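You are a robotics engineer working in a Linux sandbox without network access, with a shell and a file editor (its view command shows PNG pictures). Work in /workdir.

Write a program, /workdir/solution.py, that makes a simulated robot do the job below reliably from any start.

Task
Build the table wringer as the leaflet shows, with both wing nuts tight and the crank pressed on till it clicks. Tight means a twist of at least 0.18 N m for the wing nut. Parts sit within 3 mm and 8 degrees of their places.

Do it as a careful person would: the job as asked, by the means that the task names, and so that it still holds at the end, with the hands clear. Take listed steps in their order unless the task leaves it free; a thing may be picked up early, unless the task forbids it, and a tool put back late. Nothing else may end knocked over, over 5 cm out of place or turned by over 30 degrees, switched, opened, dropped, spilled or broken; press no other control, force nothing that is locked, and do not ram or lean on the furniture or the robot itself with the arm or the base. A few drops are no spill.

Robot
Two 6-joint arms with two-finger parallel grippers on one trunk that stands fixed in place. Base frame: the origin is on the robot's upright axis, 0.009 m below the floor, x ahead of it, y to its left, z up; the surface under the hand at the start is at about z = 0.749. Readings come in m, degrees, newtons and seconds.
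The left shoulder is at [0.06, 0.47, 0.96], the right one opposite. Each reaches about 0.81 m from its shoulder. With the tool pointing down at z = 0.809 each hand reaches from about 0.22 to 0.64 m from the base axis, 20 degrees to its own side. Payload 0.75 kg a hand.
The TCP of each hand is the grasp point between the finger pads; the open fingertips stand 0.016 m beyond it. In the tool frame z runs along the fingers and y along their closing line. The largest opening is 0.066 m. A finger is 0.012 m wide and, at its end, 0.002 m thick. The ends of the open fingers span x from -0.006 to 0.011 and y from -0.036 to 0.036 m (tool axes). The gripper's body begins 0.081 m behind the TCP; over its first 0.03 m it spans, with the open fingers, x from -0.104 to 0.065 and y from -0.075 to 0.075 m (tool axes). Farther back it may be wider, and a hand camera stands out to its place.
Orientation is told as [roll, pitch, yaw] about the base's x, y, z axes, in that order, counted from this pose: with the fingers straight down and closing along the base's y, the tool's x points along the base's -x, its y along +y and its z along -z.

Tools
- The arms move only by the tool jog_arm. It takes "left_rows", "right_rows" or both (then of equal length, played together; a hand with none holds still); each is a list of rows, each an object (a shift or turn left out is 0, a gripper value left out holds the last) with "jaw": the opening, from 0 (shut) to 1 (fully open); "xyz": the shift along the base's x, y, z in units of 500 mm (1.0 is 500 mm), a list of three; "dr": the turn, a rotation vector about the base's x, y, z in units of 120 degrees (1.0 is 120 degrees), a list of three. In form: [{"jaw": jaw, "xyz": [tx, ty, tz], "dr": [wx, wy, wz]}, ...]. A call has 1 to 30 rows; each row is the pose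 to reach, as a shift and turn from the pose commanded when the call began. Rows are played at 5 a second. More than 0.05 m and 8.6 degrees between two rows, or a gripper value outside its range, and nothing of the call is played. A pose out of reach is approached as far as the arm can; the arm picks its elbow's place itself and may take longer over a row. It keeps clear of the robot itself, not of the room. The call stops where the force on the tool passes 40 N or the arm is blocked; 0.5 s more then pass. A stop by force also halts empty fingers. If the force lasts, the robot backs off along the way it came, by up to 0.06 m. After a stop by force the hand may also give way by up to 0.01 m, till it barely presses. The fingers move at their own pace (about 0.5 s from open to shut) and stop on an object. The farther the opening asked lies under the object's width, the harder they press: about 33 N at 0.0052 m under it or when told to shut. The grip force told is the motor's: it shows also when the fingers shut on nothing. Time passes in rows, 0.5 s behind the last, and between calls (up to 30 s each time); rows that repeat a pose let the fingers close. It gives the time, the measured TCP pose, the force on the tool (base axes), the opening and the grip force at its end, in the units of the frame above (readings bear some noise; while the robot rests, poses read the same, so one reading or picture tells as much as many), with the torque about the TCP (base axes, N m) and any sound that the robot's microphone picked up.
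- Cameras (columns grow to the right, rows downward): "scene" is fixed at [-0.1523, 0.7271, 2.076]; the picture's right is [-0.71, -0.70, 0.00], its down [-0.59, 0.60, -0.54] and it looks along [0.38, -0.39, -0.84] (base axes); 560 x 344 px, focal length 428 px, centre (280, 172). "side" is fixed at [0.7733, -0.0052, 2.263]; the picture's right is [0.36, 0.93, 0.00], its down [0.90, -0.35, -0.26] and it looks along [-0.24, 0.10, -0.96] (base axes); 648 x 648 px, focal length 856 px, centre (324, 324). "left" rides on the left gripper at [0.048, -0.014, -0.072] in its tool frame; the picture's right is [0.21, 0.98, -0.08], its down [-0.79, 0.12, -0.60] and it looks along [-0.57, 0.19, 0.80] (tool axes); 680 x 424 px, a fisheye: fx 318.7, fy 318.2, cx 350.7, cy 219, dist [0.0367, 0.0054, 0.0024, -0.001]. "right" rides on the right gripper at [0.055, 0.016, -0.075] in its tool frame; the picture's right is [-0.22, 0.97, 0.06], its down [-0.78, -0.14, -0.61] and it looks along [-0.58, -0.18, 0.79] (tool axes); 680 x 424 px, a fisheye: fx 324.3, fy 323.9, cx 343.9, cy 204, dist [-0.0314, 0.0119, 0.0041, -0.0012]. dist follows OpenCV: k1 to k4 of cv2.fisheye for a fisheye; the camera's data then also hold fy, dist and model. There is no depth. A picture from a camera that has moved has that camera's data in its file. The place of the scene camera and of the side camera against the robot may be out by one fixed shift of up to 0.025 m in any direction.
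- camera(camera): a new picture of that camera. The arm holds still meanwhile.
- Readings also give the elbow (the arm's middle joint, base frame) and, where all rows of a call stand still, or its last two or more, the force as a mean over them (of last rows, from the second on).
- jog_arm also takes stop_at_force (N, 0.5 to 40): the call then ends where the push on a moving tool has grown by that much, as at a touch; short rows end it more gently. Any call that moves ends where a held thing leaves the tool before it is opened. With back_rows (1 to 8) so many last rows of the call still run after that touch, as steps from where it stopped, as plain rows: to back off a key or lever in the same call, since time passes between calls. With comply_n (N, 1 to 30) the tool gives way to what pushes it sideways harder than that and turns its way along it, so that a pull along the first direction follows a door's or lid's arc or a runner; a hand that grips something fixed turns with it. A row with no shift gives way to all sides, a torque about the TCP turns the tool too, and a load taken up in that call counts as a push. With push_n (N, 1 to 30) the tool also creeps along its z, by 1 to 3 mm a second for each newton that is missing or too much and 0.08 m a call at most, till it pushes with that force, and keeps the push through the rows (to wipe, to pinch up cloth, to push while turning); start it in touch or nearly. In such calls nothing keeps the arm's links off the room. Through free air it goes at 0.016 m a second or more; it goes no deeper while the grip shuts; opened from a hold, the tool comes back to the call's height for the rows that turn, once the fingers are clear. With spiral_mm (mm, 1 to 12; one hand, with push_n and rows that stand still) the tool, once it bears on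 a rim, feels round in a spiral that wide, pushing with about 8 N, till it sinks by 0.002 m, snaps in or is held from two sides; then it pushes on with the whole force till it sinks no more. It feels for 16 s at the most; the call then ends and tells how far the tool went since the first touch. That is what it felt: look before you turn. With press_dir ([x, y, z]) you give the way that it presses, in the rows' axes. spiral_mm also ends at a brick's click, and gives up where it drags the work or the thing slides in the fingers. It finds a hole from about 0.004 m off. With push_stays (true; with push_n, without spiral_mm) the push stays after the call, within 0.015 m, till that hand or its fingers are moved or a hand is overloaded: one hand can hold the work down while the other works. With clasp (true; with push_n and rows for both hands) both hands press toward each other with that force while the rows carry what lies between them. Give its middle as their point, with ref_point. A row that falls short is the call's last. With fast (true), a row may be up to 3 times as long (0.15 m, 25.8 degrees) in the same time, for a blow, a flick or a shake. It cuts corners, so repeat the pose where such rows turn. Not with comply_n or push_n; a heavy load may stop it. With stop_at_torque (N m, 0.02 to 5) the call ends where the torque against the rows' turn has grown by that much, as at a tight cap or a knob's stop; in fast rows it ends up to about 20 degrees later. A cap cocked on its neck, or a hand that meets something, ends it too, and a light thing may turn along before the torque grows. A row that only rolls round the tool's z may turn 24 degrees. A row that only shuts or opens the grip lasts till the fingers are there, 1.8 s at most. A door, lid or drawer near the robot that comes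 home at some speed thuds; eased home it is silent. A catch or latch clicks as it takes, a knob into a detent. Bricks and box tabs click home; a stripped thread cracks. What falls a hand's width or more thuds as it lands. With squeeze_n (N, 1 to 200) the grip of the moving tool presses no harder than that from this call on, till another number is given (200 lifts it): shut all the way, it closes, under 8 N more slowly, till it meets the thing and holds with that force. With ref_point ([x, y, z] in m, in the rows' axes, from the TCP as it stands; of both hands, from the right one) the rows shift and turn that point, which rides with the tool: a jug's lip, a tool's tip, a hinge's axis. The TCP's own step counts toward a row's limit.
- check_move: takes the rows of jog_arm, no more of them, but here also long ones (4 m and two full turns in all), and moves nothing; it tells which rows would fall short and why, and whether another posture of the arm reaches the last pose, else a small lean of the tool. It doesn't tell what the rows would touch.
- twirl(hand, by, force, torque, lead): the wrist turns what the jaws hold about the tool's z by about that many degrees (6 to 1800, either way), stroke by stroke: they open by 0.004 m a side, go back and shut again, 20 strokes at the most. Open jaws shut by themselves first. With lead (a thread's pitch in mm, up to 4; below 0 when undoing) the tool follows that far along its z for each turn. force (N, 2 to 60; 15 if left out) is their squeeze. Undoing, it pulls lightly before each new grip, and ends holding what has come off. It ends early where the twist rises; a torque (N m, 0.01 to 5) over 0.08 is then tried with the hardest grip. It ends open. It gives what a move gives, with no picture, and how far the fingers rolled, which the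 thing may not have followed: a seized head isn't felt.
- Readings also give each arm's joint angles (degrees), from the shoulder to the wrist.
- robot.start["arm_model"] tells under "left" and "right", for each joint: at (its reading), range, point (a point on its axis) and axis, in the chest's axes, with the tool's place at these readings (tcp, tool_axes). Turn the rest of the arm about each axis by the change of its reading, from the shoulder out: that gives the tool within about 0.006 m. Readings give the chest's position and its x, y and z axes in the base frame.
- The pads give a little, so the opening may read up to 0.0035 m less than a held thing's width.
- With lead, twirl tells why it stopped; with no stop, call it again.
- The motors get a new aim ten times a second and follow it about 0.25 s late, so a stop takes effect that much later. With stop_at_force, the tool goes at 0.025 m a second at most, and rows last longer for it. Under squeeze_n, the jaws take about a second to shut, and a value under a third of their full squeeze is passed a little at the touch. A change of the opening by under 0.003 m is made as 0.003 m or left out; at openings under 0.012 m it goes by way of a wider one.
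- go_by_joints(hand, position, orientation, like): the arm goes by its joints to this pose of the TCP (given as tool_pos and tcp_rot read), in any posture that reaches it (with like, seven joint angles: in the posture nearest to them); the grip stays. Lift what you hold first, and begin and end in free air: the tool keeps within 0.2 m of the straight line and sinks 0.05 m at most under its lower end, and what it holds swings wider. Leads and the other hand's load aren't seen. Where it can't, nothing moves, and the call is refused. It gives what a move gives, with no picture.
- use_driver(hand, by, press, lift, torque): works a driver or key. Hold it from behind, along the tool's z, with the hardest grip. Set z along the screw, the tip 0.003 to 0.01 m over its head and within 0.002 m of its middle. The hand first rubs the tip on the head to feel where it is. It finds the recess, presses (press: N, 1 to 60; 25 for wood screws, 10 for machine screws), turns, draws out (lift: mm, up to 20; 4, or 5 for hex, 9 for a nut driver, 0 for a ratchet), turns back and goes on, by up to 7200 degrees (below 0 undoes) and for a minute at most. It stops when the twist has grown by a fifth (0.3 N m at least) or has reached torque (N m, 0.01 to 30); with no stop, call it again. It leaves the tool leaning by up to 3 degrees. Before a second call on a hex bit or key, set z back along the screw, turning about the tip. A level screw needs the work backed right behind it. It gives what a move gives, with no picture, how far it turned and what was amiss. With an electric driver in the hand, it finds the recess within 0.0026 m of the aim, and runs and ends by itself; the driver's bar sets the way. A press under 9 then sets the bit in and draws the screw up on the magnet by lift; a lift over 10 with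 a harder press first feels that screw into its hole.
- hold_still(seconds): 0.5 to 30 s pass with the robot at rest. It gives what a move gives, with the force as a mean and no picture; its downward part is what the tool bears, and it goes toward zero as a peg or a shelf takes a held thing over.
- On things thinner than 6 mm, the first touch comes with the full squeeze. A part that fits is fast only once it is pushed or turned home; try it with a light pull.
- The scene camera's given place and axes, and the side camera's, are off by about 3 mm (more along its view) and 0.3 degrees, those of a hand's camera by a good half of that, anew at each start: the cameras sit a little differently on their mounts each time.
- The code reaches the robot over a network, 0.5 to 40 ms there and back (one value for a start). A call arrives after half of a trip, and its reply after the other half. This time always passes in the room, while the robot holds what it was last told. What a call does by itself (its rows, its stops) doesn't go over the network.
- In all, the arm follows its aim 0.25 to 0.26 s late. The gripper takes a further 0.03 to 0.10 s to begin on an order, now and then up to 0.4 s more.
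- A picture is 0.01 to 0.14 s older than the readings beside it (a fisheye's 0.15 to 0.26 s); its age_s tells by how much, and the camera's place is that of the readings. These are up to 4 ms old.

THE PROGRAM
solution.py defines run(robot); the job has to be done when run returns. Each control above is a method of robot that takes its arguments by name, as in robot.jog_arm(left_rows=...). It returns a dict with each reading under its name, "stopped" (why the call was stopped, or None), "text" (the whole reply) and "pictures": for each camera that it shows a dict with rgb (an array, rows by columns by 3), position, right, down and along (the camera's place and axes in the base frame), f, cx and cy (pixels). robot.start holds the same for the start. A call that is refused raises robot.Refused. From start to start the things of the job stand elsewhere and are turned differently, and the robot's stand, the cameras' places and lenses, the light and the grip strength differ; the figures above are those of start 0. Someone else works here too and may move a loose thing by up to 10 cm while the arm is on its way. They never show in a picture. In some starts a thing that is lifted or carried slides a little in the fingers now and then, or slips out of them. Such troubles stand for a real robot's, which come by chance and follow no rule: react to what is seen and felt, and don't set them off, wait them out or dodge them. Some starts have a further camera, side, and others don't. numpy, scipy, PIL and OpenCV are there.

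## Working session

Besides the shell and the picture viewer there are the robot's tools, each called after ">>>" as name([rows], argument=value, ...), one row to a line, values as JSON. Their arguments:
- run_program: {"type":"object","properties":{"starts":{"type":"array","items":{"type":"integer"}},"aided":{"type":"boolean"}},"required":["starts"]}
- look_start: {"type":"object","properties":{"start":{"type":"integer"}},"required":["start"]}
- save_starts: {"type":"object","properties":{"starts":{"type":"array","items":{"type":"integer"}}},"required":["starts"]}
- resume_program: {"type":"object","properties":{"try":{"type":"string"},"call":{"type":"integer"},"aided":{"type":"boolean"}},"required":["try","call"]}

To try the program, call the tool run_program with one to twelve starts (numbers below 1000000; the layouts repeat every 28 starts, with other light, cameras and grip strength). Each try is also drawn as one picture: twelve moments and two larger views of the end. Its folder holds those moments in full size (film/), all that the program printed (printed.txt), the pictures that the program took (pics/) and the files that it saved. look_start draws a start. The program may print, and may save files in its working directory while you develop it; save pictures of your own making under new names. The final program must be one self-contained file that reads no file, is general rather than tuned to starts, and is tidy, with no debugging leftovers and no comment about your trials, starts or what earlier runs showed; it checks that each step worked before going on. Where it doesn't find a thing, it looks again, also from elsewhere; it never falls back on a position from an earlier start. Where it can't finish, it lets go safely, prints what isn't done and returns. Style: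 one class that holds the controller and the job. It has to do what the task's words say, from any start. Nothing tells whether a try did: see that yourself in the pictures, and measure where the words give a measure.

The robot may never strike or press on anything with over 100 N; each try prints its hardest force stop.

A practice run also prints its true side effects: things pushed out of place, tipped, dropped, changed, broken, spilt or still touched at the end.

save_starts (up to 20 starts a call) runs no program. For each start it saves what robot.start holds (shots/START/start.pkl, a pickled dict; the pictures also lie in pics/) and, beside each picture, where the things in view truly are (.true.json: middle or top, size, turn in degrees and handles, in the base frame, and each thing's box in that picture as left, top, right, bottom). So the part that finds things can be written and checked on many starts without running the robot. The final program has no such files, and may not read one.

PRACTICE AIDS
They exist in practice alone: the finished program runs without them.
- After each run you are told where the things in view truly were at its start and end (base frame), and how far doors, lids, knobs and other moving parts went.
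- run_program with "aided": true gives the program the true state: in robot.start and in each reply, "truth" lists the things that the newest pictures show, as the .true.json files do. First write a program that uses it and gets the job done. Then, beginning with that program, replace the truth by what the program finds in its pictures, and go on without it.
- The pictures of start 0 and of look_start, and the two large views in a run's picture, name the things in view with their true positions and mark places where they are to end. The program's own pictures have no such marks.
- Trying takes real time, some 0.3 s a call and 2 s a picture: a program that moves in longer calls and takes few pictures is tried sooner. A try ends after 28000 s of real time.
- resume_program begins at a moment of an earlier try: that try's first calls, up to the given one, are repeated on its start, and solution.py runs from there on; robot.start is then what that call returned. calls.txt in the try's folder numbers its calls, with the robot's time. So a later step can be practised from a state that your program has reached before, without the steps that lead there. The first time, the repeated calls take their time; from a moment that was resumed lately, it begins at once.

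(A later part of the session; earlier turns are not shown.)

```bash
cd /workdir; cat src/h_look.py src/i_plan.py
```

```text
    # ------------------------------------------------------------ looking

    def snap(self, arm):
        """Takes a picture once the arm is at rest; the camera's place tells where it has got to."""
        time.sleep(0.25)
        picture = self.robot.camera(camera=arm.name)["pictures"][arm.name]
        lens, camera = camera_of(picture)
        arm.joints = postures(arm.name, camera @ inv(arm.mount))
        arm.tool = biased(arm.name, arm.bias, arm.joints)
        return Record(hand=arm.name, lens=lens, joints=arm.joints, rgb=picture["rgb"], width=arm.width)

    def develop(self, view):
        arm = self.arms[view.hand]
        view.mount, view.blurred = arm.lens_shift @ arm.mount, {}
        view.pose = biased(arm.name, arm.bias, view.joints) @ view.mount
        view.light = blur((view.rgb / np.float32(255)) ** 2.2, 0.7)
        view.odds = paint_odds(view.rgb, arm.tint)
        view.clear = clear_field(view.lens, view.rgb.shape[:2], view.mount, view.width)
        return view

    def look(self, arm):
        return self.develop(self.snap(arm))

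    def tune_camera(self, arm, views):
        """Learns a camera's colour cast, and its true place from the open fingers in its view."""
        arm.tint = table_tint([view.rgb for view in views])
        for view in views[:4]:
            self.develop(view)
            view.pose, view.clear = view.mount, np.ones_like(view.clear)
        prior = expect(shape(finger_solids(views[0].width / MM), 1.0), SAME, (2, 2, 2, 0.1, 0.1, 0.1))
        arm.lens_shift = shift(*-fit(views[:4], prior, (), hunt(views[0], prior)).pose[:3, 3])

    def survey(self):
        """Views of the whole table from high up."""
        views = []
        for arm in self.arms.values():
            taken = []
            for outlook in OUTLOOKS:
                self.go_aloft(arm, outlook)
                taken.append(self.snap(arm))
            self.go_aloft(arm, PARKED)
            if arm.tint is None:
                self.tune_camera(arm, taken)
            views += map(self.develop, taken)
        return views

    def inspect(self, spot, distance=0.2, ignoring=(), away_from=(), hands=HANDS):
        """A view of a spot from about a distance, from elsewhere than the given views."""
        ground, blocking, options = self.ground(), self.bodies(*ignoring), []
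        way, slope, roll, far = np.reshape(np.meshgrid(
            np.arange(0, 360, 30), (12, 32, 52), np.arange(0, 360, 45), (1, 1.35, 1.8)), (4, -1))
        cameras = shift(*spot) @ rz(way) @ ry(slope) @ shift(z=distance * far) @ DOWN @ rz(roll)
        eyes = cameras[:, :3, 3]
        hidden = sum(cast_all([(form, shift(*-spot - aside) @ pose) for form, pose in blocking],
                              unit(eyes - spot))[0] < 1 for aside in SPOT_CORNERS)
        again = sum(np.exp(-8 * norm(unit(eyes - spot) - unit(view.pose[:3, 3] - spot)) ** 2)
                    for view in away_from)
        for arm in (self.arms[hand] for hand in hands):
            tools = cameras @ rx(-12) @ inv(arm.mount)
            clear = headroom(ground, apply_each(tools, finger_points(OPEN)))[:, 3] > 0.015
            cost = (effort(arm, tools, OPEN, ground, 0) + 4 * far + 2 * hidden + 6 * again + np.abs(slope - 25) / 20
                    + np.where(clear, norm(solve(arm, tools) - arm.joints) / 60, np.inf))
            options.append((cost.min() + 2 * (arm is not self.busy), arm, tools[cost.argmin()]))
        cost, arm, tool = min(options, key=lambda option: option[0])
        if np.isinf(cost):
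            raise Setback("no camera can get to see it")
        self.travel(arm, tool, OPEN)
        return self.look(arm)

    def sight(self, view, kind, pose, anchor, reaches=(6, 3, 2)):
        """A list with the sighting of a thing on the table, if the view shows it well."""
        prior = expect(kind.form, pose, (25, 25, 25, 4, 4, 4), view.pose, view.pose[:3, 3])
        found = fit([view], prior, reaches=reaches)
        self.trace("sight", view, Record(kind=kind, pose=pose), found) if kind.name == "crank" else 0
        if found.score < 0.33 or found.count < 600 * kind.form.radius:
            return []
        seen = inv(view.pose) @ found.pose @ inv(lie_of(kind, pose))
        seen[:3, 3] /= self.scale
        play = np.diag(np.repeat([MM, np.radians(0.2)], 3) ** 2)
        if kind.name == "crank":   # it tells a place, but hardly a direction
            swing = np.hstack([np.cross(seen[:3, 3], np.eye(3)), np.eye(3)]) * np.radians(6)
            play += swing.T @ swing
        weights = np.linalg.inv(np.linalg.cholesky(np.linalg.inv(found.firmness) + play))
        return [Record(hand=view.hand, joints=view.joints, mount=view.mount, seen=seen, weights=weights,
                       name=kind.name, anchor=anchor, pose=found.pose, worth=found.score ** 3 * found.count)]

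    def recalibrate(self, views=()):
        start = [*self.arms["left"].bias, *self.arms["right"].bias, self.table / MM, self.scale * 100]
        x, self.frame.pose, self.residuals = adjust(self.sightings, start)
        self.arms["left"].bias, self.arms["right"].bias = x[:22].reshape(2, 11)
        self.table, self.scale = x[22] * MM, x[23] / 100
        for view in views:
            view.pose = biased(view.hand, self.arms[view.hand].bias, view.joints) @ view.mount

    def find_frame(self, views):
        self.frame = Record(kind=make_kinds(1.0)["frame"])
        spots = grid(0.015, self.table).reshape(-1, 3)
        rough = []
        for view in views:
            guess = sweep([view], self.frame.kind.form, np.eye(4), spots, range(0, 180, 10), 1)[0]
            if guess.score > 0.4:
                rough += self.sight(view, self.frame.kind, guess.pose, None, (25, 15, 10, 6, 3, 2))
        anchor = level(max(rough, key=lambda item: item.worth).pose, self.table)
        for item in rough:
            item.anchor = anchor
            if item.pose[:3, 0] @ anchor[:3, 0] < 0:
                item.seen, item.pose = item.seen @ rz(180), item.pose @ rz(180)
        self.sightings = [item for item in rough if norm(gap(item.pose, anchor) * [3, 3, 3, 1, 1, 1]) < 0.35]
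        self.recalibrate(views)
        for _ in range(2):
            self.frame.kind = make_kinds(self.scale)["frame"]
            self.sight_frame(views)

    def sight_frame(self, views):
        """Fits the frame to each view anew, and calibrates the arms on that."""
        kind, pose = self.frame.kind, self.frame.pose
        self.sightings = [item for item in self.sightings if item.name != "frame"]
        for view in views:
            prior = expect(kind.form, pose, (4, 4, 4, 1.2, 1.2, 0.8), view.pose, view.pose[:3, 3])
            self.sightings += self.sight(view, kind, stepped(prior, hunt(view, prior)), pose)
        self.recalibrate(views)

    def bodies(self, *without):
        return [(thing.kind.form, thing.pose) for thing in self.things
                if thing.pose is not None and not any(thing is other for other in without)]

    def named(self, name):
        return [thing for thing in self.things if thing.kind.name == name]

    def search_large(self, views, thing, lies=1):
        """The finds of a large thing in the views, the likeliest first."""
        kind, grey = self.kinds[thing.kind.name], self.named("grey roller")[0]
        spots = grid(np.clip(kind.form.radius / 12, 0.005, 0.015), self.table)
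        spots, yaws, sizes = spots[within(spots, self.plot, 0)], np.arange(0, kind.period, 5), [kind]
        for other in self.things:
            if other is not thing and other.pose is not None and other.kind.name != "rest":
                spots = spots[berth(spots, corners_of(other)) > 0.012]
        if kind.name == "cream roller":   # its long end is told apart later
            sizes = [Record(**{**vars(kind), "form": shape(roller_solids("cream", 156), self.scale, 4)})]
        if kind.name == "cream roller" and thing.last_seen is None:   # it shares the grey one's rest
            beside = [(x, side * y, 0) for x in (-8, 0, 8) for y in range(56, 113, 4) for side in SIDES]
            spots = apply(level(grey.pose, self.table), np.array(beside) * self.scale * MM)
            yaws = heading(grey.pose[:3, 0]) + np.arange(-24, 25, 2)
        if kind.name == "leaflet":
            spots, yaws = spots[spots[:, 0] > self.plot[0, 3]], np.arange(-110, -69, 5)
            sizes = [make_kinds(scale)["leaflet"] for scale in (0.92, 0.98, 1.04)]
        finds = [found for size in sizes for lie in size.lies[:lies]
                 for found in find_large(views, size, lie, spots, yaws, self.bodies(thing))]
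        return sorted(finds, key=lambda found: -found.score)

    def below(self, point):
        """The spot under a point: on the table, or else on the frame's base or in its pan."""
        return np.append(point[:2], self.table + DECK * (berth(point, corners_of(self.frame)) < 0))

    def search_small(self, views, lies=1, height=0.0):
        """Looks closely at the busiest spots at a height until no small part is missing."""
        small = [thing for thing in self.things if thing.kind.small and not thing.placed]
        kinds, close = [kind for kind in self.kinds.values() if kind.small], []
        if all(thing.pose is not None for thing in small):
            return
        spots = busy_spots(views, grid(0.005, self.table + height), shift(z=height) @ self.plot, self.bodies())
        spots = spots[berth(spots, corners_of(self.frame)) < (0 if height else np.inf)]
        spots = spots[np.min([norm((spots - place)[:, :2]) for place in SHOULDER.values()], 0) < 0.76]
        spots = list(spots[:4 + 2 * sum(thing.pose is None for thing in small)])
        while spots and any(thing.pose is None for thing in small):
            spot = spots.pop(0)
            if any(berth(spot, corners_of(t)) < 0.006 for t in small if t.pose is not None):
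                continue
            showing = [view for view in close if norm(view.pose[:3, 3] - spot) < 0.27
                       and unhidden(view, spot + 2.5 * SPOT_CORNERS, self.bodies(*small))[1].all()]
            close.append(showing[-1] if showing else self.inspect(spot))
            finds = identify(close[-1], kinds, lies, spot, self.bodies())[:1]
            if finds and 0.085 < finds[0].score < 0.17:
                close.append(self.inspect(spot, 0.15, away_from=close[-1:]))
                finds += identify(close[-1], kinds, lies, spot, self.bodies())[:1]
            for found in sorted(finds, key=lambda found: -found.score)[:1]:
                same = [thing for thing in small if thing.kind is found.kind]
                away = [0 if t.pose is None else norm(middle(t) - middle(found)) for t in same]
                if np.mean([f.score for f in finds]) > 0.125 and min(away, default=1) < 0.13:
                    same[np.argmin(away)].pose = found.pose

    def tell_ends(self, thing, views, trust=0.0):
        """Settles which way round a long thing lies; tells whether that is as it was thought to."""
        kind, others = thing.kind, self.bodies(thing)
        views = best_views(views, kind.form, thing.pose, others, 6)
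        shown = sum((marks_shown(view, kind, thing.pose, others) for view in views), np.zeros((2, 2)))
        for end in (*SIDES, *SIDES, None):
            lead = np.subtract(*shown[0] / (shown[1] + 5))
            if end is None or shown[1].min() > 20 and abs(lead) > 0.2:
                break
            views.append(self.inspect(apply(thing.pose, [end * 0.14, 0, kind.marks.centre[2]]),
                                      ignoring=[thing], away_from=views[-2:]))
            shown += marks_shown(views[-1], kind, thing.pose, others)
        self.trace("ends %.2f" % lead, None, thing, np.zeros(6))
        thing.pose = thing.pose @ rz(180 * (lead < -trust))
        return lead >= -trust

    def map_table(self):
        """Finds the frame, calibrates the arms on it, and finds the table and all else on it."""
        views = self.survey()
        self.find_frame(views)
        self.kinds = make_kinds(self.scale)
        self.capped_frame = shape(frame_solids() + bar_solids(POST_TOP), self.scale, 4)
        self.things = [self.frame] + [Record(kind=kind, pose=None, end=1, placed=False, seated=False, grudges=0, failures=0, last_seen=None)
                                      for kind in list(self.kinds.values())[1:] for _ in range(kind.count)]
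        self.plot = find_table(views, self.frame.pose[:3, 3], self.table)
        for arm in self.arms.values():
            arm.tint = tint_within([view for view in views if view.hand == arm.name], self.plot)
        views = [self.develop(view) for view in views]
        for name, least in (("leaflet", -1), ("bar", 0.65), ("grey roller", 0.65), ("cream roller", 0.4),
                            ("pan", 0.65), ("crank", 0.65)):
            thing = self.named(name)[0]
            for found in self.search_large(views, thing)[:1]:
                if found.score > least:
                    thing.kind, thing.pose = (found if name == "leaflet" else thing).kind, found.pose
                else:
                    self.confirm_large(views, thing)
            if thing.pose is None and "roller" in name:
                raise Setback(f"the {name} is nowhere to be seen")
            if name == "cream roller":
                grey = level(self.named("grey roller")[0].pose, self.table)
                aside = np.copysign(36 * self.scale * MM, (inv(grey) @ thing.pose)[1, 3])
                self.named("rest")[0].pose = grey @ shift(y=aside)
        for drum in find_clutter(views, grid(0.01, self.table), self.plot, self.bodies()):
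            if all(berth(middle(drum), apply(pose, form.corners)) > 0.04 for form, pose in self.bodies()):
                self.things.append(drum)
        self.study_crank(views)
        for lies in (1, 2):
            self.search_small(views, lies)
        for thing in self.things:
            if thing.pose is not None and thing.kind.marks:
                self.tell_ends(thing, views)
        return True

    def study_crank(self, survey):
        """Calibrates the right arm, which may be far from the frame, by looking round the crank."""
        crank, views = self.named("crank")[0], []
        if crank.pose is None:
            return
        kind, others, lie = crank.kind, self.bodies(crank), lie_of(crank.kind, crank.pose)
        anchor, spots = level(crank.pose @ inv(lie), self.table), grid(0.005, self.table)
        spots, yaws = spots[norm(spots - anchor[:3, 3]) < 0.05], heading(anchor[:3, 0]) + np.arange(-9, 10, 3)
        with suppress(Setback):
            for _ in range(7):
                views.append(self.inspect(middle(crank), 0.2, [crank], views, ["right"]))
                finds = find_large(views[-1:], kind, lie, spots, yaws, others)
                for found in sorted(finds, key=lambda found: -found.score)[:1]:
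                    self.sightings[:0] = self.sight(views[-1], kind, found.pose, anchor)
        self.recalibrate(survey)
        self.sight_frame(survey)
        for found in find_large([*map(self.develop, views[-2:])] or survey, kind, lie, spots, yaws, others)[:1]:
            crank.pose = found.pose

    def confirm_large(self, views, thing):
        """Looks more closely at the places where the views may show a large thing."""
        for guess in self.search_large(views, thing, 2)[:4]:
            view = self.inspect(middle(guess), 0.2 + thing.kind.form.radius / 2)
            for found in self.search_large([view], thing, 2)[:1]:
                if found.score > 0.6:
                    slid = track_along(view, found.kind, found.pose, self.bodies(thing))
                    thing.pose = (slid if "roller" in thing.kind.name else found).pose
                    return [view]
        return []

    def search_again(self, thing):
        """Looks for a lost part in its seat, round its last place, and then all over the table."""
        views, places = [], [thing.last_seen] * 2 * (thing.last_seen is not None)
        outside = berth(places[0], corners_of(self.frame)) if places else np.inf
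        if outside < 0 and not self.swept and thing.kind.name != "wing nut":
            thing.pose = self.frame.pose @ seat_of(thing.kind.name, thing.end, self.scale)
            with suppress(Setback):
                self.seat_error(thing)
                thing.placed = True
                return
            thing.pose = None
        if outside < 0.1:
            places += [apply(self.frame.pose, [0.07 * x, 0.015 * y, DECK]) for x in SIDES for y in SIDES]
        for place in (*places, None):
            views = self.survey() if place is None else [self.inspect(place, 0.3, away_from=views)]
            if thing.kind.small:
                for height in (0, DECK) if outside < 0.1 else (0,):
                    self.search_small(views, 4, height)
            else:
                views += self.confirm_large(views, thing)
            if thing.pose is not None:
                if thing.kind.marks:
                    self.tell_ends(thing, views)
                return
        raise Setback("it is nowhere to be seen")

    def lose(self, thing):
        thing.last_seen, thing.pose = self.below(middle(thing)), None
        thing.grudges, thing.placed = 0, False

    def see_lying(self, view, thing):
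        """Updates where a part lies from a view close over it; tells how well it shows."""
        kind, others = thing.kind, self.bodies(thing)
        if kind.small:
            finds = [track(view, lying(kind, thing.pose, 4, 7), others, 600)]
            spot = self.below(middle(thing))
            for guess in identify(view, [kind], 4 if finds[0].score < 0.22 else 1, spot, others)[:1]:
                if norm(gap(nearest_twin(kind, guess.pose, finds[0].pose), finds[0].pose)) > 0.004:
                    finds.append(fit([view], lying(kind, guess.pose, 2, 4), others, reaches=(3, 2)))
            found = max(finds, key=lambda f: merit(f) * (6 + max(f.pose[2, :3] @ thing.pose[2, :3], 0)))
        else:
            found = track_along(view, kind, thing.pose, others)
        self.trace("lying", view, thing, found)
        if found.score < 0.14 * kind.clarity or found.weakest < 0.08 * kind.clarity:
            self.lose(thing)
            raise Setback("it is not where it was")
        thing.pose = nearest_twin(kind, found.pose, thing.pose)
        return found.score

    def see_frame(self, view, millimetres=3, degrees=1):
        """Where the frame is for the arm that took a view, with that arm's small errors."""
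        bar = [thing for thing in self.named("bar") if thing.seated]
        form = self.capped_frame if bar else self.frame.kind.form
        prior = expect(form, self.frame.pose, (millimetres, millimetres, 2, 0.5, 0.5, degrees))
        found = track(view, prior, self.bodies(self.frame, *bar), 300 if millimetres < 4 else 1500)
        self.trace("frame", view, self.frame, found)
        strayed = norm(gap(found.pose, self.frame.pose) * [1, 1, 0, 0, 0, 0.1]) > 0.008
        if found.score < 0.15 and found.count > 40 or strayed and millimetres < 4 and view.hand == "left":
            self.frame_astray = True
            raise Setback("the frame is not where it was")
        return found.pose

    def find_frame_again(self):
        """Looks for the frame from farther off; the parts that are in it have moved along."""
        frame, views, spots = self.frame, [], grid(0.01, self.table)
        wringer = [frame, *(thing for thing in self.things if thing.kind.name in STAGES and thing.placed)]
        spots = spots[norm(spots - frame.pose[:3, 3]) < 0.16]
        for _ in range(3):
            views.append(self.inspect(middle(frame), 0.3, wringer, views, ["left"]))
            finds = find_large(views[-1:], frame.kind, SAME, spots, heading(frame.pose[:3, 0]) + np.arange(-60, 61, 5),
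                               self.bodies(*wringer))
            finds = [track(views[-1], lying(frame.kind, guess.pose, 6, 2), self.bodies(*wringer))
                     for guess in (frame, *finds)]
            found = max(finds, key=lambda found: found.score)
            self.trace("again", views[-1], frame, found)
            if found.score > 0.22:
                motion, self.frame_astray = level(found.pose, self.table) @ inv(frame.pose), False
                for thing in wringer:
                    thing.pose = motion @ thing.pose
                return
        raise Setback("the frame is nowhere to be seen")

    def see_load(self, arm, view):
        """Updates how a part sits in the fingers, where it may have slid."""
        thing, tips = arm.load, arm.tool @ TIP
        slack = np.array([2.5, 0.5, 2.5, 4 if thing.kind.name in ("pan", "crank") else 1.2,
                          6 if thing.kind.small else 3, 1.5])
        slips = (-0.009, 0, 0.009)
        if thing.kind.name == "pan" and abs(arm.hold[0, 0]) > 0.7:   # its ends are out of view
            slack[0], slips = 0.3, (0,)
        finds = [track(view, expect(thing.kind.form, arm.tool @ shift(x) @ arm.hold, slack * more, tips, tips[:3, 3]),
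                       self.bodies(thing), 800)
                 for x, more in ((0, 1), *((x, (1.3, 1, 2, 1, 1.5, 1)) for x in slips))]
        found = max(finds, key=lambda found: merit(found) * (1 + 0.25 * (found is finds[0])))
        self.trace("load", view, thing, found)
        if found.score < 0.13 * thing.kind.clarity:
            raise Setback("it has slipped in the fingers")
        thing.pose, arm.hold = found.pose, inv(arm.tool) @ found.pose

    # ------------------------------------------------------------ planning

    def ground(self, *without, extra=()):
        return relief([*self.bodies(*without), *extra], self.table)

    def surroundings(self, *also):
        """The relief without the wringer."""
        return self.ground(self.frame, *(thing for thing in self.things if thing.kind.name in STAGES),
                           extra=[(thing.kind.form, thing.pose) for thing in also])

    def seatings(self, thing, frame_pose):
        """The poses in which a part may sit, and the efforts by arm, grip and pose."""
        name = thing.kind.name
        lined_up, _, let_go = np.array(STAGES[name]) * self.scale * MM
        seats = seat_of(name, thing.end, self.scale) @ turns_at_seat(name)
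        ground = self.ground(thing, self.frame, extra=[(self.frame.kind.form, frame_pose)])
        efforts = grip_efforts(self.arms.values(), thing.kind, frame_pose @ short_of(name, seats, let_go),
                               ground, 0.01 + (name != "crank") * (lined_up - let_go))
        efforts[:, [not grip.seats for grip in thing.kind.grips]] = np.inf
        if name == "crank":
            before = grip_efforts(self.arms.values(), thing.kind, frame_pose @ shift(lined_up) @ seats, ground, 0.015)
            efforts = np.maximum(efforts, before) + swing_cost(seats)[:, None]
        return (seats[:, None] @ thing.kind.twins).reshape(-1, 4, 4), efforts.reshape(*efforts.shape[:2], -1)

    def next_leg(self, thing):
        """Plans a part's way to its seat, or out of the way of the frame if that is to move."""
        arms, ground, clearing = list(self.arms.values()), self.ground(thing), len(self.swept) > 0
        goal = self.swept[-1] if clearing else self.frame.pose
        final = self.seatings(thing, goal)[1].min(-1)
        if np.isinf(final.min()) and not clearing:
            raise Setback("no hand can reach its seat")
        thing.pose = shift(z=max(0, self.table - corners_of(thing)[:, 2].min())) @ thing.pose
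        tipped = thing.pose[2, :3] @ thing.kind.lies[0][2, :3] < 0.7
        try:
            return relay(arms, thing, self.stops_for(thing, 4 if tipped else 1),
                         np.minimum(final, 20) if clearing else final, ground,
                         self.ground(thing, extra=[(self.frame.kind.form, goal)]), clearing)
        except Setback:
            if thing.kind.name == "bar" and grip_efforts(arms, thing.kind, thing.pose, ground).min() > 30:
                return bar_slide(arms, thing, ground, self.plot)
            if not thing.kind.small and thing.kind.name != "crank":
                raise
        try:
            return odd_pinch(arms, thing, ground)
        except Setback:
            self.lose(thing)
            raise

    def stops_for(self, thing, lies):
        ahead = self.ground(thing, extra=[(self.frame.kind.form, pose) for pose in self.swept[::-2]])
        return free_stops(thing.kind, ahead, self.plot, lies)

    def next_pulls(self):
        loose = [thing for thing in self.things if thing.kind.name in STAGES]
        rollers = [thing for thing in loose if "roller" in thing.kind.name]
        fixed = self.ground(self.frame, *(thing for thing in loose if "roller" not in thing.kind.name))
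        return plan_tow(self.arms["left"], self.frame, self.kinds, self.scale, fixed,
                        self.ground(self.frame), self.plot, np.array([middle(t) for t in rollers]))

    def in_the_way(self):
        """The loose parts that the frame would meet or shut in, in the order to move them."""
        outer = self.frame.kind.form.corners[:8]
        rims, found = apply_each(np.array([self.frame.pose, *self.swept]), outer), []
        for thing in self.things:
            if thing.pose is None or thing.kind.name not in STAGES or "roller" in thing.kind.name:
                continue
            points = apply(thing.pose, sketch(thing.kind.form))
            gaps = [berth(points, rim).min() for rim in rims]
            if min(gaps) < min(0.01, gaps[0] - 0.003) or gaps[-1] < min(0.03, gaps[0] - 0.003):
                found.append(thing)
            elif gaps[-1] < min(0.2, gaps[0]) or not thing.kind.small:
                later = self.ground(thing, self.frame, extra=[(self.frame.kind.form, self.swept[-1])])
                if grip_efforts(self.arms.values(), thing.kind, thing.pose, later).min() > 7:
                    found.append(thing)
        return sorted(found, key=lambda thing: (not thing.kind.small, -thing.kind.form.radius))
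```

```bash
cd /workdir; cat src/j_handle.py
```

```text
    # ------------------------------------------------------------ handling

    def set_jaws(self, arm, opening, squeeze=200):
        rows = [{"jaw": float(np.clip(opening / OPEN, 0, 1))}] * (2 if squeeze == 200 else 5)
        self.note(self.robot.jog_arm(**{arm.name + "_rows": rows}, squeeze_n=squeeze))
        if self.reply["stopped"]:
            self.lose_step(arm)

    def withdraw(self, arm, back=0.0, up=0.0):
        """Draws the tool back and up, as far as the arm reaches."""
        away = way_off(arm, arm.tool, self.ground(arm.load))
        goal = raised(arm, solve(arm, shift(*away * back) @ arm.tool), up or 1e-6)
        self.follow(arm, paced(arm.name, np.linspace(arm.aim, goal, 9), 0.02))

    def grasp(self, leg, thing):
        arm, grip, planned = leg.arm, leg.twin @ leg.grip.pose, thing.pose
        wide = min(leg.grip.opening + 0.02, OPEN) if thing.kind.small else OPEN
        away = way_off(arm, thing.pose @ grip, self.ground(thing))
        self.travel(arm, shift(*away * 0.07) @ thing.pose @ grip, wide)
        shown = self.see_lying(self.look(arm), thing)
        if norm(gap(thing.pose @ grip, planned @ grip) / [0.02, 0.02, 0.02, 0.3, 0.3, 0.3]) > 1:
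            raise Setback("it has moved")
        self.line(arm, shift(*away * 0.032) @ thing.pose @ grip, pace=0.02, opening=leg.grip.opening)
        view = self.look(arm)
        found = track(view, lying(thing.kind, thing.pose, 2, 2), self.bodies(thing), 600)
        self.trace("lying", view, thing, found)
        if found.score < min(0.14 * thing.kind.clarity, shown / 2) or found.weakest < 0.05:
            raise Setback("it has just moved")
        thing.pose = found.pose
        self.settle(arm, shift(*away * 0.032) @ thing.pose @ grip, 3, 1)
        if self.line(arm, thing.pose @ grip, pace=0.015, free=False):
            raise Setback("the fingers ran into something")
        error = gap(thing.pose @ grip, arm.tool)[:3]
        if norm(error * [1, 1, 0.7]) > 1.3 * MM:
            self.line(arm, shift(*np.clip(0.8 * error, -2 * MM, 2 * MM)) @ thing.pose @ grip, free=False)
        self.trace("grasp", None, thing, gap(arm.tool, thing.pose @ grip))
        self.set_jaws(arm, 0, 20 if thing.kind.name == "buffer" else 200)
        arm.load, arm.grip, arm.taken_at = thing, leg.grip, arm.tool
        aside = (inv(arm.tool) @ thing.pose @ grip)[:3, 3] * [1, 0, 1]
        arm.hold = shift(*aside) @ inv(leg.grip.pose)

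    def lift(self, arm):
        """Raises the load; one that is too heavy there is drawn towards the shoulder until it rises."""
        start, thing = arm.tool, arm.load
        if payload(arm.joints) < 1.2 * thing.kind.weight:
            inward = unit((SHOULDER[arm.name] - start[:3, 3])[:2])
            for way in (0.005, 0.02, 0.035, 0.05, 0.07):
                self.line(arm, shift(*way * inward, 0.042) @ start, pace=0.012, free=False)
                self.trace("lift %.1f/%.1f" % (payload(arm.joints), thing.kind.weight), None, thing, gap(arm.tool, start))
                if gap(arm.tool, start)[2] > 0.028:
                    return
            self.line(arm, shift(*way * inward) @ start, pace=0.012, free=False)
            thing.pose = shift(*gap(arm.tool, start)[:2]) @ thing.pose
            self.release(arm)
            raise Setback("it is too heavy at that reach")
        self.withdraw(arm, up=0.045)

    def check_load(self, arm):
        """Makes sure that the part is still held, and gives the view that shows how."""
        self.trace("width", None, arm.load, [arm.width - arm.grip.width, 0, 0, 0, 0, 0])
        if not -0.008 < arm.width - arm.grip.width < 0.005:
            raise Setback("it is not held as it should be")
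        view = self.look(arm)
        self.see_load(arm, view)
        return view

    def release(self, arm):
        self.set_jaws(arm, max(arm.grip.opening, arm.width + 0.008))
        arm.load = None
        self.withdraw(arm, back=0.04)

    def put_down(self, arm, pose, settled, checked=True):
        self.travel(arm, shift(z=0.025) @ pose @ inv(arm.hold))
        if checked:
            self.check_load(arm)
        self.settle(arm, shift(z=0.012) @ pose @ inv(arm.hold), 2, 1)
        self.line(arm, shift(z=-0.002) @ pose @ inv(arm.hold), pace=0.008, free=False)
        if gap(arm.tool @ arm.hold, pose)[2] > 0.002:
            self.line(arm, shift(z=-0.005) @ pose @ inv(arm.hold), free=False)
        self.trace("down", None, arm.load, gap(arm.tool @ arm.hold, pose))
        way = gap(settled, pose)[:2]
        if norm(way) > 0.05:   # where it is too heavy to carry, it is slid
            self.line(arm, shift(*way, 0.002) @ pose @ inv(arm.hold), pace=0.012, free=False)
            self.push(arm, shift(*gap(arm.tool @ arm.hold, pose)[:2], -0.002) @ pose @ inv(arm.hold), np.zeros(3))
            settled = shift(*gap(arm.tool @ arm.hold, settled)[:2]) @ settled
            self.trace("slid", None, arm.load, gap(arm.tool @ arm.hold, shift(*way) @ pose))
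        arm.load.pose, arm.load.grudges = settled, 0
        self.release(arm)

    def set_aside(self, arm):
        """Puts the load down at a handy place, however it is held."""
        thing = arm.load
        stops, ground = self.stops_for(thing, 4), self.ground(thing)
        poses = stops.poses[:, None] @ thing.kind.twins
        places = poses[..., :2, 3]
        retaking = np.minimum(grip_efforts(self.arms.values(), thing.kind, stops.poses, ground).min((0, 1, 3)), 30)
        costs = (effort(arm, shift(z=0.003) @ poses @ inv(arm.hold), arm.width + 0.01, ground)
                 + (stops.costs + retaking[stops.settles])[:, None]
                 + 5 * norm(places - arm.tool[:2, 3]) + 30 * np.maximum(norm(places - SHOULDER[arm.name][:2]) - 0.48, 0)
                 + 4 * (1 - poses[..., 2, :3] @ (arm.tool @ arm.hold)[2, :3]))
        if np.isinf(costs.min(initial=np.inf)):
            raise Setback("there is no room to put it down")
        i, j = np.unravel_index(costs.argmin(), costs.shape)
        self.put_down(arm, poses[i, j], stops.poses[stops.settles[i]], False)

    def let_down(self, arm):
        """Lowers the load onto what lies below it, clear of the frame if it can, and lets go."""
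        thing = arm.load
        if berth(arm.tool[:3, 3], corners_of(self.frame)) < 0.05 < berth(arm.taken_at[:3, 3], corners_of(self.frame)):
            with suppress(Setback):
                self.travel(arm, shift(z=0.06) @ arm.taken_at)
        thing.pose = arm.tool @ arm.hold
        room = headroom(self.ground(thing), apply(thing.pose, sketch(thing.kind.form)))[0]
        with suppress(Setback):
            self.line(arm, shift(z=-max(room, MM)) @ arm.tool, pace=0.008, free=False)
        self.write_off(arm)
        self.release(arm)

    def recover(self):
        """Frees the working hand after a setback: a part that is still held is put down."""
        arm = self.busy
        for rid_of in (self.back_out, self.set_aside, self.set_aside, self.let_down) if arm else ():
            with suppress(Setback, self.robot.Refused):
                if arm.load and self.note(self.robot.hold_still(seconds=0.5)) and arm.width < 1.2 * MM:
                    self.write_off(arm)
                if not arm.load:
                    self.set_jaws(arm, arm.width + 0.008)
                    return self.withdraw(arm, back=0.04)
                rid_of(arm)
                if not arm.load:
                    return

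    def way_left(self, arm):
        """How far the load is from its seat, if it is in line with it; else infinity."""
        name = arm.load.kind.name
        offset = gap(inv(self.frame.pose) @ arm.tool @ arm.hold, seat_of(name, arm.load.end, self.scale))[:3]
        along, *across = np.roll(offset, int(name != "crank"))
        return along if norm(np.array(across)) < 0.02 and along > -0.03 else np.inf

    def back_out(self, arm):
        """Draws a load that is partly in its place straight out; a nut is left on its stud."""
        thing, left = arm.load, self.way_left(arm)
        lined_up, entry, _ = np.array(STAGES[thing.kind.name]) * self.scale * MM
        if thing.kind.name == "wing nut" and left < entry - 0.003:
            self.write_off(arm)
            self.release(arm)
        elif left < lined_up:
            way_out = self.frame.pose @ short_of(thing.kind.name, inv(self.frame.pose), lined_up - left + 0.005)
            self.line(arm, way_out @ arm.tool, pace=0.01, free=False)

    def write_off(self, arm):
        """The load has left the fingers; over its seat, it may have dropped into place."""
        thing, left = arm.load, self.way_left(arm)
        name, thing.pose, arm.load = thing.kind.name, arm.tool @ arm.hold, None
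        if left < STAGES[name][0] * self.scale * MM + 0.02:
            left = {"wing nut": THREAD, "crank": left}.get(name, 0)
            thing.pose = self.frame.pose @ short_of(name, seat_of(name, thing.end, self.scale), left)
            thing.placed = True
        else:
            self.lose(thing)

    def line_up(self, arm, place):
        """Brings the load to a place given in the frame's axes; gives the frame's pose as seen."""
        kind = arm.load.kind
        weights = (0.35, 1.5, 1.5) if kind.name == "crank" else (1, 1, 0.35)
        for last in (False, False, True):
            base = self.see_frame(self.check_load(arm))
            error = misfit(kind.name, inv(base) @ arm.tool @ arm.hold, place)
            self.trace("lineup", None, arm.load, error)
            if last or norm(error * [*weights, 0.04, 0.04, kind.form.radius + 0.02]) < 2.5 * MM:
                return base
            self.settle(arm, base @ place @ inv(arm.hold), 0.7 if kind.name == "crank" else 1.5, 2)

    def lower(self, arm, base, seat, *heights, pace=0.006):
        """Lowers the load to some heights over its seat; tells by how much it is then off."""
        if self.line(arm, *base @ shift(z=np.array(heights)) @ seat @ inv(arm.hold), pace=pace, free=False):
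            raise Setback("it jams")
        error = gap(inv(base) @ arm.tool @ arm.hold, shift(z=heights[-1]) @ seat)
        self.trace("lower %.0f" % (heights[-1] * 1e3), None, arm.load, error)
        return error[:3]

    def insert(self, arm, seat):
        """Lowers the load into the frame, trying in ever wider rings if it lands on top."""
        lined_up, entry, let_go = np.array(STAGES[arm.load.kind.name]) * self.scale * MM
        self.travel(arm, self.frame.pose @ shift(z=lined_up + 0.012) @ seat @ inv(arm.hold))
        for radius, count in ((0, 0), (1.4, 5), (2.6, 9), (3.8, 11)):
            base = self.line_up(arm, shift(z=lined_up) @ seat)
            for aside in (0, 0), *ring(radius, count)[::1 if arm.load.kind.small else 5]:
                off = self.lower(arm, base, shift(*aside) @ seat, entry + 0.003, max(entry - 0.009, let_go))
                if off[2] < 0.005 and self.lower(arm, base, seat, let_go - 0.001, pace=0.012)[2] < 0.006:
                    return self.leave_at(arm, self.frame.pose @ seat)
            self.line(arm, base @ shift(z=lined_up) @ seat @ inv(arm.hold), pace=0.015)
        raise Setback("it does not go in")

    def slip_pan_in(self, arm, seat):
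        """Dips a corner of the pan into its pocket, slides it against the rim and levels the pan."""
        side = np.sign((seat @ inv(arm.hold))[1, 3])
        self.travel(arm, self.frame.pose @ shift(z=0.03) @ seat @ inv(arm.hold))
        base = self.line_up(arm, shift(z=0.018) @ seat)
        for x, y, z, tip, turn, along, aside in PAN_PATH:
            if tip > 1 and gap(inv(base) @ arm.tool @ arm.hold, seat)[0] > -4 * MM:
                continue   # it is tipped farther only where it has caught on the rim
            pose = base @ shift(x * MM, side * y * MM, z * MM) @ rz(turn) @ rx(-4 * side * tip) @ ry(1.7 * tip) @ seat
            self.push(arm, pose @ inv(arm.hold), base[:3, :2] @ [along, side * aside], 4)
            self.trace("panpath", None, arm.load, gap(inv(base) @ arm.tool @ arm.hold, seat))
        self.leave_at(arm, self.frame.pose @ seat)

    def leave_at(self, arm, pose):
        arm.load.pose, arm.load.placed = pose, True
        self.release(arm)

    def seat_error(self, thing):
        """How far a part is seen to lie from its seat, in the frame's axes."""
        kind, base, others = thing.kind, self.frame.pose, self.bodies(thing)
        seat, misses = seat_of(kind.name, thing.end, self.scale), MISSES.get(kind.name, [SAME])
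        ends = 0 if kind.small or kind.name == "crank" else 0.1
        slack = SEAT_SLACK.get(kind.name, (2.5 if kind.small else 4, 1.5, 2.5, 1.5, 1.5, 1.5))
        least = (0.13 if thing.seated or thing.failures > 1 else 0.2) * kind.clarity
        views, telling, finds = [], [], []

        def about(pose):
            return expect(kind.form, pose, slack, base, pose[:3, 3])

        for end in 3 * SIDES:
            spot = apply(base @ seat, [end * ends, 0, kind.form.centre[2]])
            view = self.inspect(spot, 0.14 if kind.small else 0.17, [thing], views, ["left"])
            view.pose = base @ inv(self.see_frame(view)) @ view.pose
            views.append(view)
            found = max((track(view, about(pose), others, 300 + 900 // len(misses))
                         for pose in thing.pose @ misses), key=merit)
            self.trace("seated", view, thing, found)
            if found.score < least or found.count < 30 or found.weakest < 0.1 * kind.clarity:
                continue
            telling, finds = [*telling, view], [*finds, found]
            found = max((fit(telling, about(found.pose), others) for found in finds), key=merit)
            pose = nearest_twin(kind, found.pose, base @ seat)
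            if "roller" in kind.name:   # each view tells by itself how far along it lies
                along = np.average([(found.pose - pose)[:3, 3] @ base[:3, 0] for found in finds],
                                   weights=[found.weakest ** 2 for found in finds])
                pose = shift(*along * base[:3, 0]) @ pose
            error = misfit(kind.name, inv(base) @ pose, seat)
            self.trace("SEAT", None, thing, error)
            doubtful = thing.seated or not sits(kind, error)
            if len(finds) >= (2 if ends else 1) * (2 if doubtful else 1):
                break
        else:
            if len(finds) < 2:
                if not thing.seated:
                    self.lose(thing)
                raise Setback("it is not seen at its seat")
        thing.pose = pose
        return error

    def slide_roller(self, roller, by):
        """Lifts a roller a little and moves it along its axis."""
        seats, efforts = self.seatings(roller, self.frame.pose)
        a, g, t = np.unravel_index(efforts.argmin(), efforts.shape)
        leg = Record(arm=self.arms[HANDS[a]], grip=roller.kind.grips[g], twin=roller.kind.twins[t])
        self.grasp(leg, roller)
        arm, start = leg.arm, leg.arm.tool
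        along = shift(*self.frame.pose[:3, 0] * by)
        self.line(arm, shift(z=0.008) @ start, shift(z=0.008) @ along @ start, pace=0.006)
        self.settle(arm, shift(z=0.004) @ along @ start, 1, 3)
        self.line(arm, shift(z=-0.002) @ along @ start, pace=0.006, free=False)
        roller.pose = along @ roller.pose
        self.release(arm)

    def advance(self, thing, leg):
        """Carries a part over one leg of its way."""
        self.trace("leg", None, thing, leg)
        arm = leg.arm
        thing.grudges = thing.grudges + np.array([[[1.5 * (arm is other and leg.grip is grip)] for grip in thing.kind.grips]
                                                  for other in self.arms.values()])
        self.grasp(leg, thing)
        if not leg.lifts:
            self.line(arm, leg.stop @ inv(arm.hold), pace=0.012, free=False)
            thing.pose = level(arm.tool @ arm.hold, self.table)
            return self.release(arm)
        self.lift(arm)
        if leg.grip.width is None:
            if arm.width < 1.2 * MM:
                raise Setback("the fingers missed it")
            return self.set_aside(arm)
        self.check_load(arm)
        if leg.stop is not None:
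            return self.put_down(arm, leg.stop, leg.settled)
        seats, efforts = self.seatings(thing, self.frame.pose)
        ways_in = {"pan": self.slip_pan_in, "wing nut": self.start_nut, "crank": self.slip_crank_on}
        ways_in.get(thing.kind.name, self.insert)(arm, seats[efforts[leg.choice].argmin()])

    def pull_frame(self, pull):
        """Takes the frame by a post and slides it along, as far as the fingers keep their hold."""
        arm, frame = self.arms["left"], self.frame
        grips = rz(90 - 90 * pull.end) @ np.array([grip.pose for grip in frame.kind.grips])
        opening, poses = frame.kind.grips[0].opening, np.array([frame.pose, *pull.poses[3::3]])
        costs = (effort(arm, poses[:, None] @ grips, opening, self.ground(frame), 0).max(0)
                 + np.minimum(effort(arm, frame.pose @ grips, OPEN, self.ground(), 0.06), 20))
        grip = grips[costs.argmin()]
        self.travel(arm, frame.pose @ grip @ shift(z=-0.1), opening + 0.01)
        seen = self.see_frame(self.look(arm), 5, 2)
        self.line(arm, seen @ grip @ shift(z=-0.08), pace=0.02)
        if self.line(arm, seen @ grip, pace=0.025):
            raise Setback("the fingers ran into something")
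        self.settle(arm, seen @ grip, 2, 1)
        self.set_jaws(arm, 0)
        frame.pose = level(seen, self.table)
        try:
            self.tow(arm, pull.poses[-1])
        finally:
            self.push(arm, arm.tool, np.zeros(3), 4)
            self.set_jaws(arm, opening + 0.015)
            self.withdraw(arm, back=0.1)
        frame.pose = level(self.see_frame(self.look(arm), 8, 3), self.table)

    def tow(self, arm, end_pose):
        """Draws the held post ever harder towards its goal, swaying it where it is hard to move."""
        frame, grip = self.frame, inv(self.frame.pose) @ arm.tool
        post = (grip @ TIP)[:3, 3]
        start, goal = apply(frame.pose, post)[:2], apply(end_pose, post)[:2]
        way = unit(goal - start)
        force, sway, stops = 7 * way, 0.0, 0
        for step in range(12 + int(norm(goal - start) / 0.005)):
            here = apply(frame.pose, post)[:2]
            left, walked = (goal - here) @ way, norm((post - (grip @ TIP)[:3, 3]) * [1, 1, 0.7])
            if left < 0.005 or stops > 5 or walked > 0.007 or arm.width < 0.01:
                return
            target = goal - way * max(left - 0.025, 0)
            tool = towed(frame.pose, post, here[None] + 0.008 * way, self.scale, 1)[0, 0] @ grip
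            tool[:2, 3] += target - (tool @ TIP)[:2, 3]
            levers, outward = levers_of(arm.name, solve(arm, tool)), unit(here - SHOULDER[arm.name][:2])
            lift = np.clip(payload(arm.joints) - 0.7, 0, 9.5 * self.scale ** 3)
            stopped = bool(self.push(arm, tool, [*(force + SIDES[step % 2] * sway * outward), lift]))
            frame.pose = towed(frame.pose, post, (arm.tool @ TIP)[None, :2, 3], self.scale, 1)[0, 0]
            if step % 3 == 2:
                seen = self.see_frame(self.look(arm), 4, 4)
                frame.pose, post = level(seen, self.table), (inv(seen) @ arm.tool @ TIP)[:3, 3]
            lag = np.append(target - (arm.tool @ TIP)[:2, 3], 0)
            more = 0.7 * np.linalg.solve(levers.T / STIFFNESS @ levers, lag)[:2]
            self.trace("pull %.0f F%s sw%.0f l%.0f w%.0f walk%s" % (left * 1e3, force, sway, lift, arm.width * 1e3, 1e3 * (post - (grip @ TIP)[:3, 3])), None, frame, gap(arm.tool, tool))
            force += more * min(1, 6 / norm(more))
            force *= min(1, 26 / norm(force)) * (1 - 0.25 * stopped)
            labouring = abs(arm.aim[0] - arm.joints[0]) > 4.5 and lag[:2] @ way > 0.6 * min(left, 0.025)
            sway, stops = np.clip(sway + (5 if labouring and not stopped else -4), 0, 26), stops + stopped

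    def study_frame(self):
        """Looks at the frame from all round, to calibrate the left arm where it will work."""
        views, anchor = [], self.frame.pose.copy()
        for end in 3 * SIDES:
            spot = apply(anchor, np.array([end * CHEEK, 0, 130]) * self.scale * MM)
            views.append(self.inspect(spot, 0.2, [self.frame], views[-2::-2], ["left"]))
            self.sightings += self.sight(views[-1], self.frame.kind, self.see_frame(views[-1], 5, 2), anchor)
        self.recalibrate()
        return True
```

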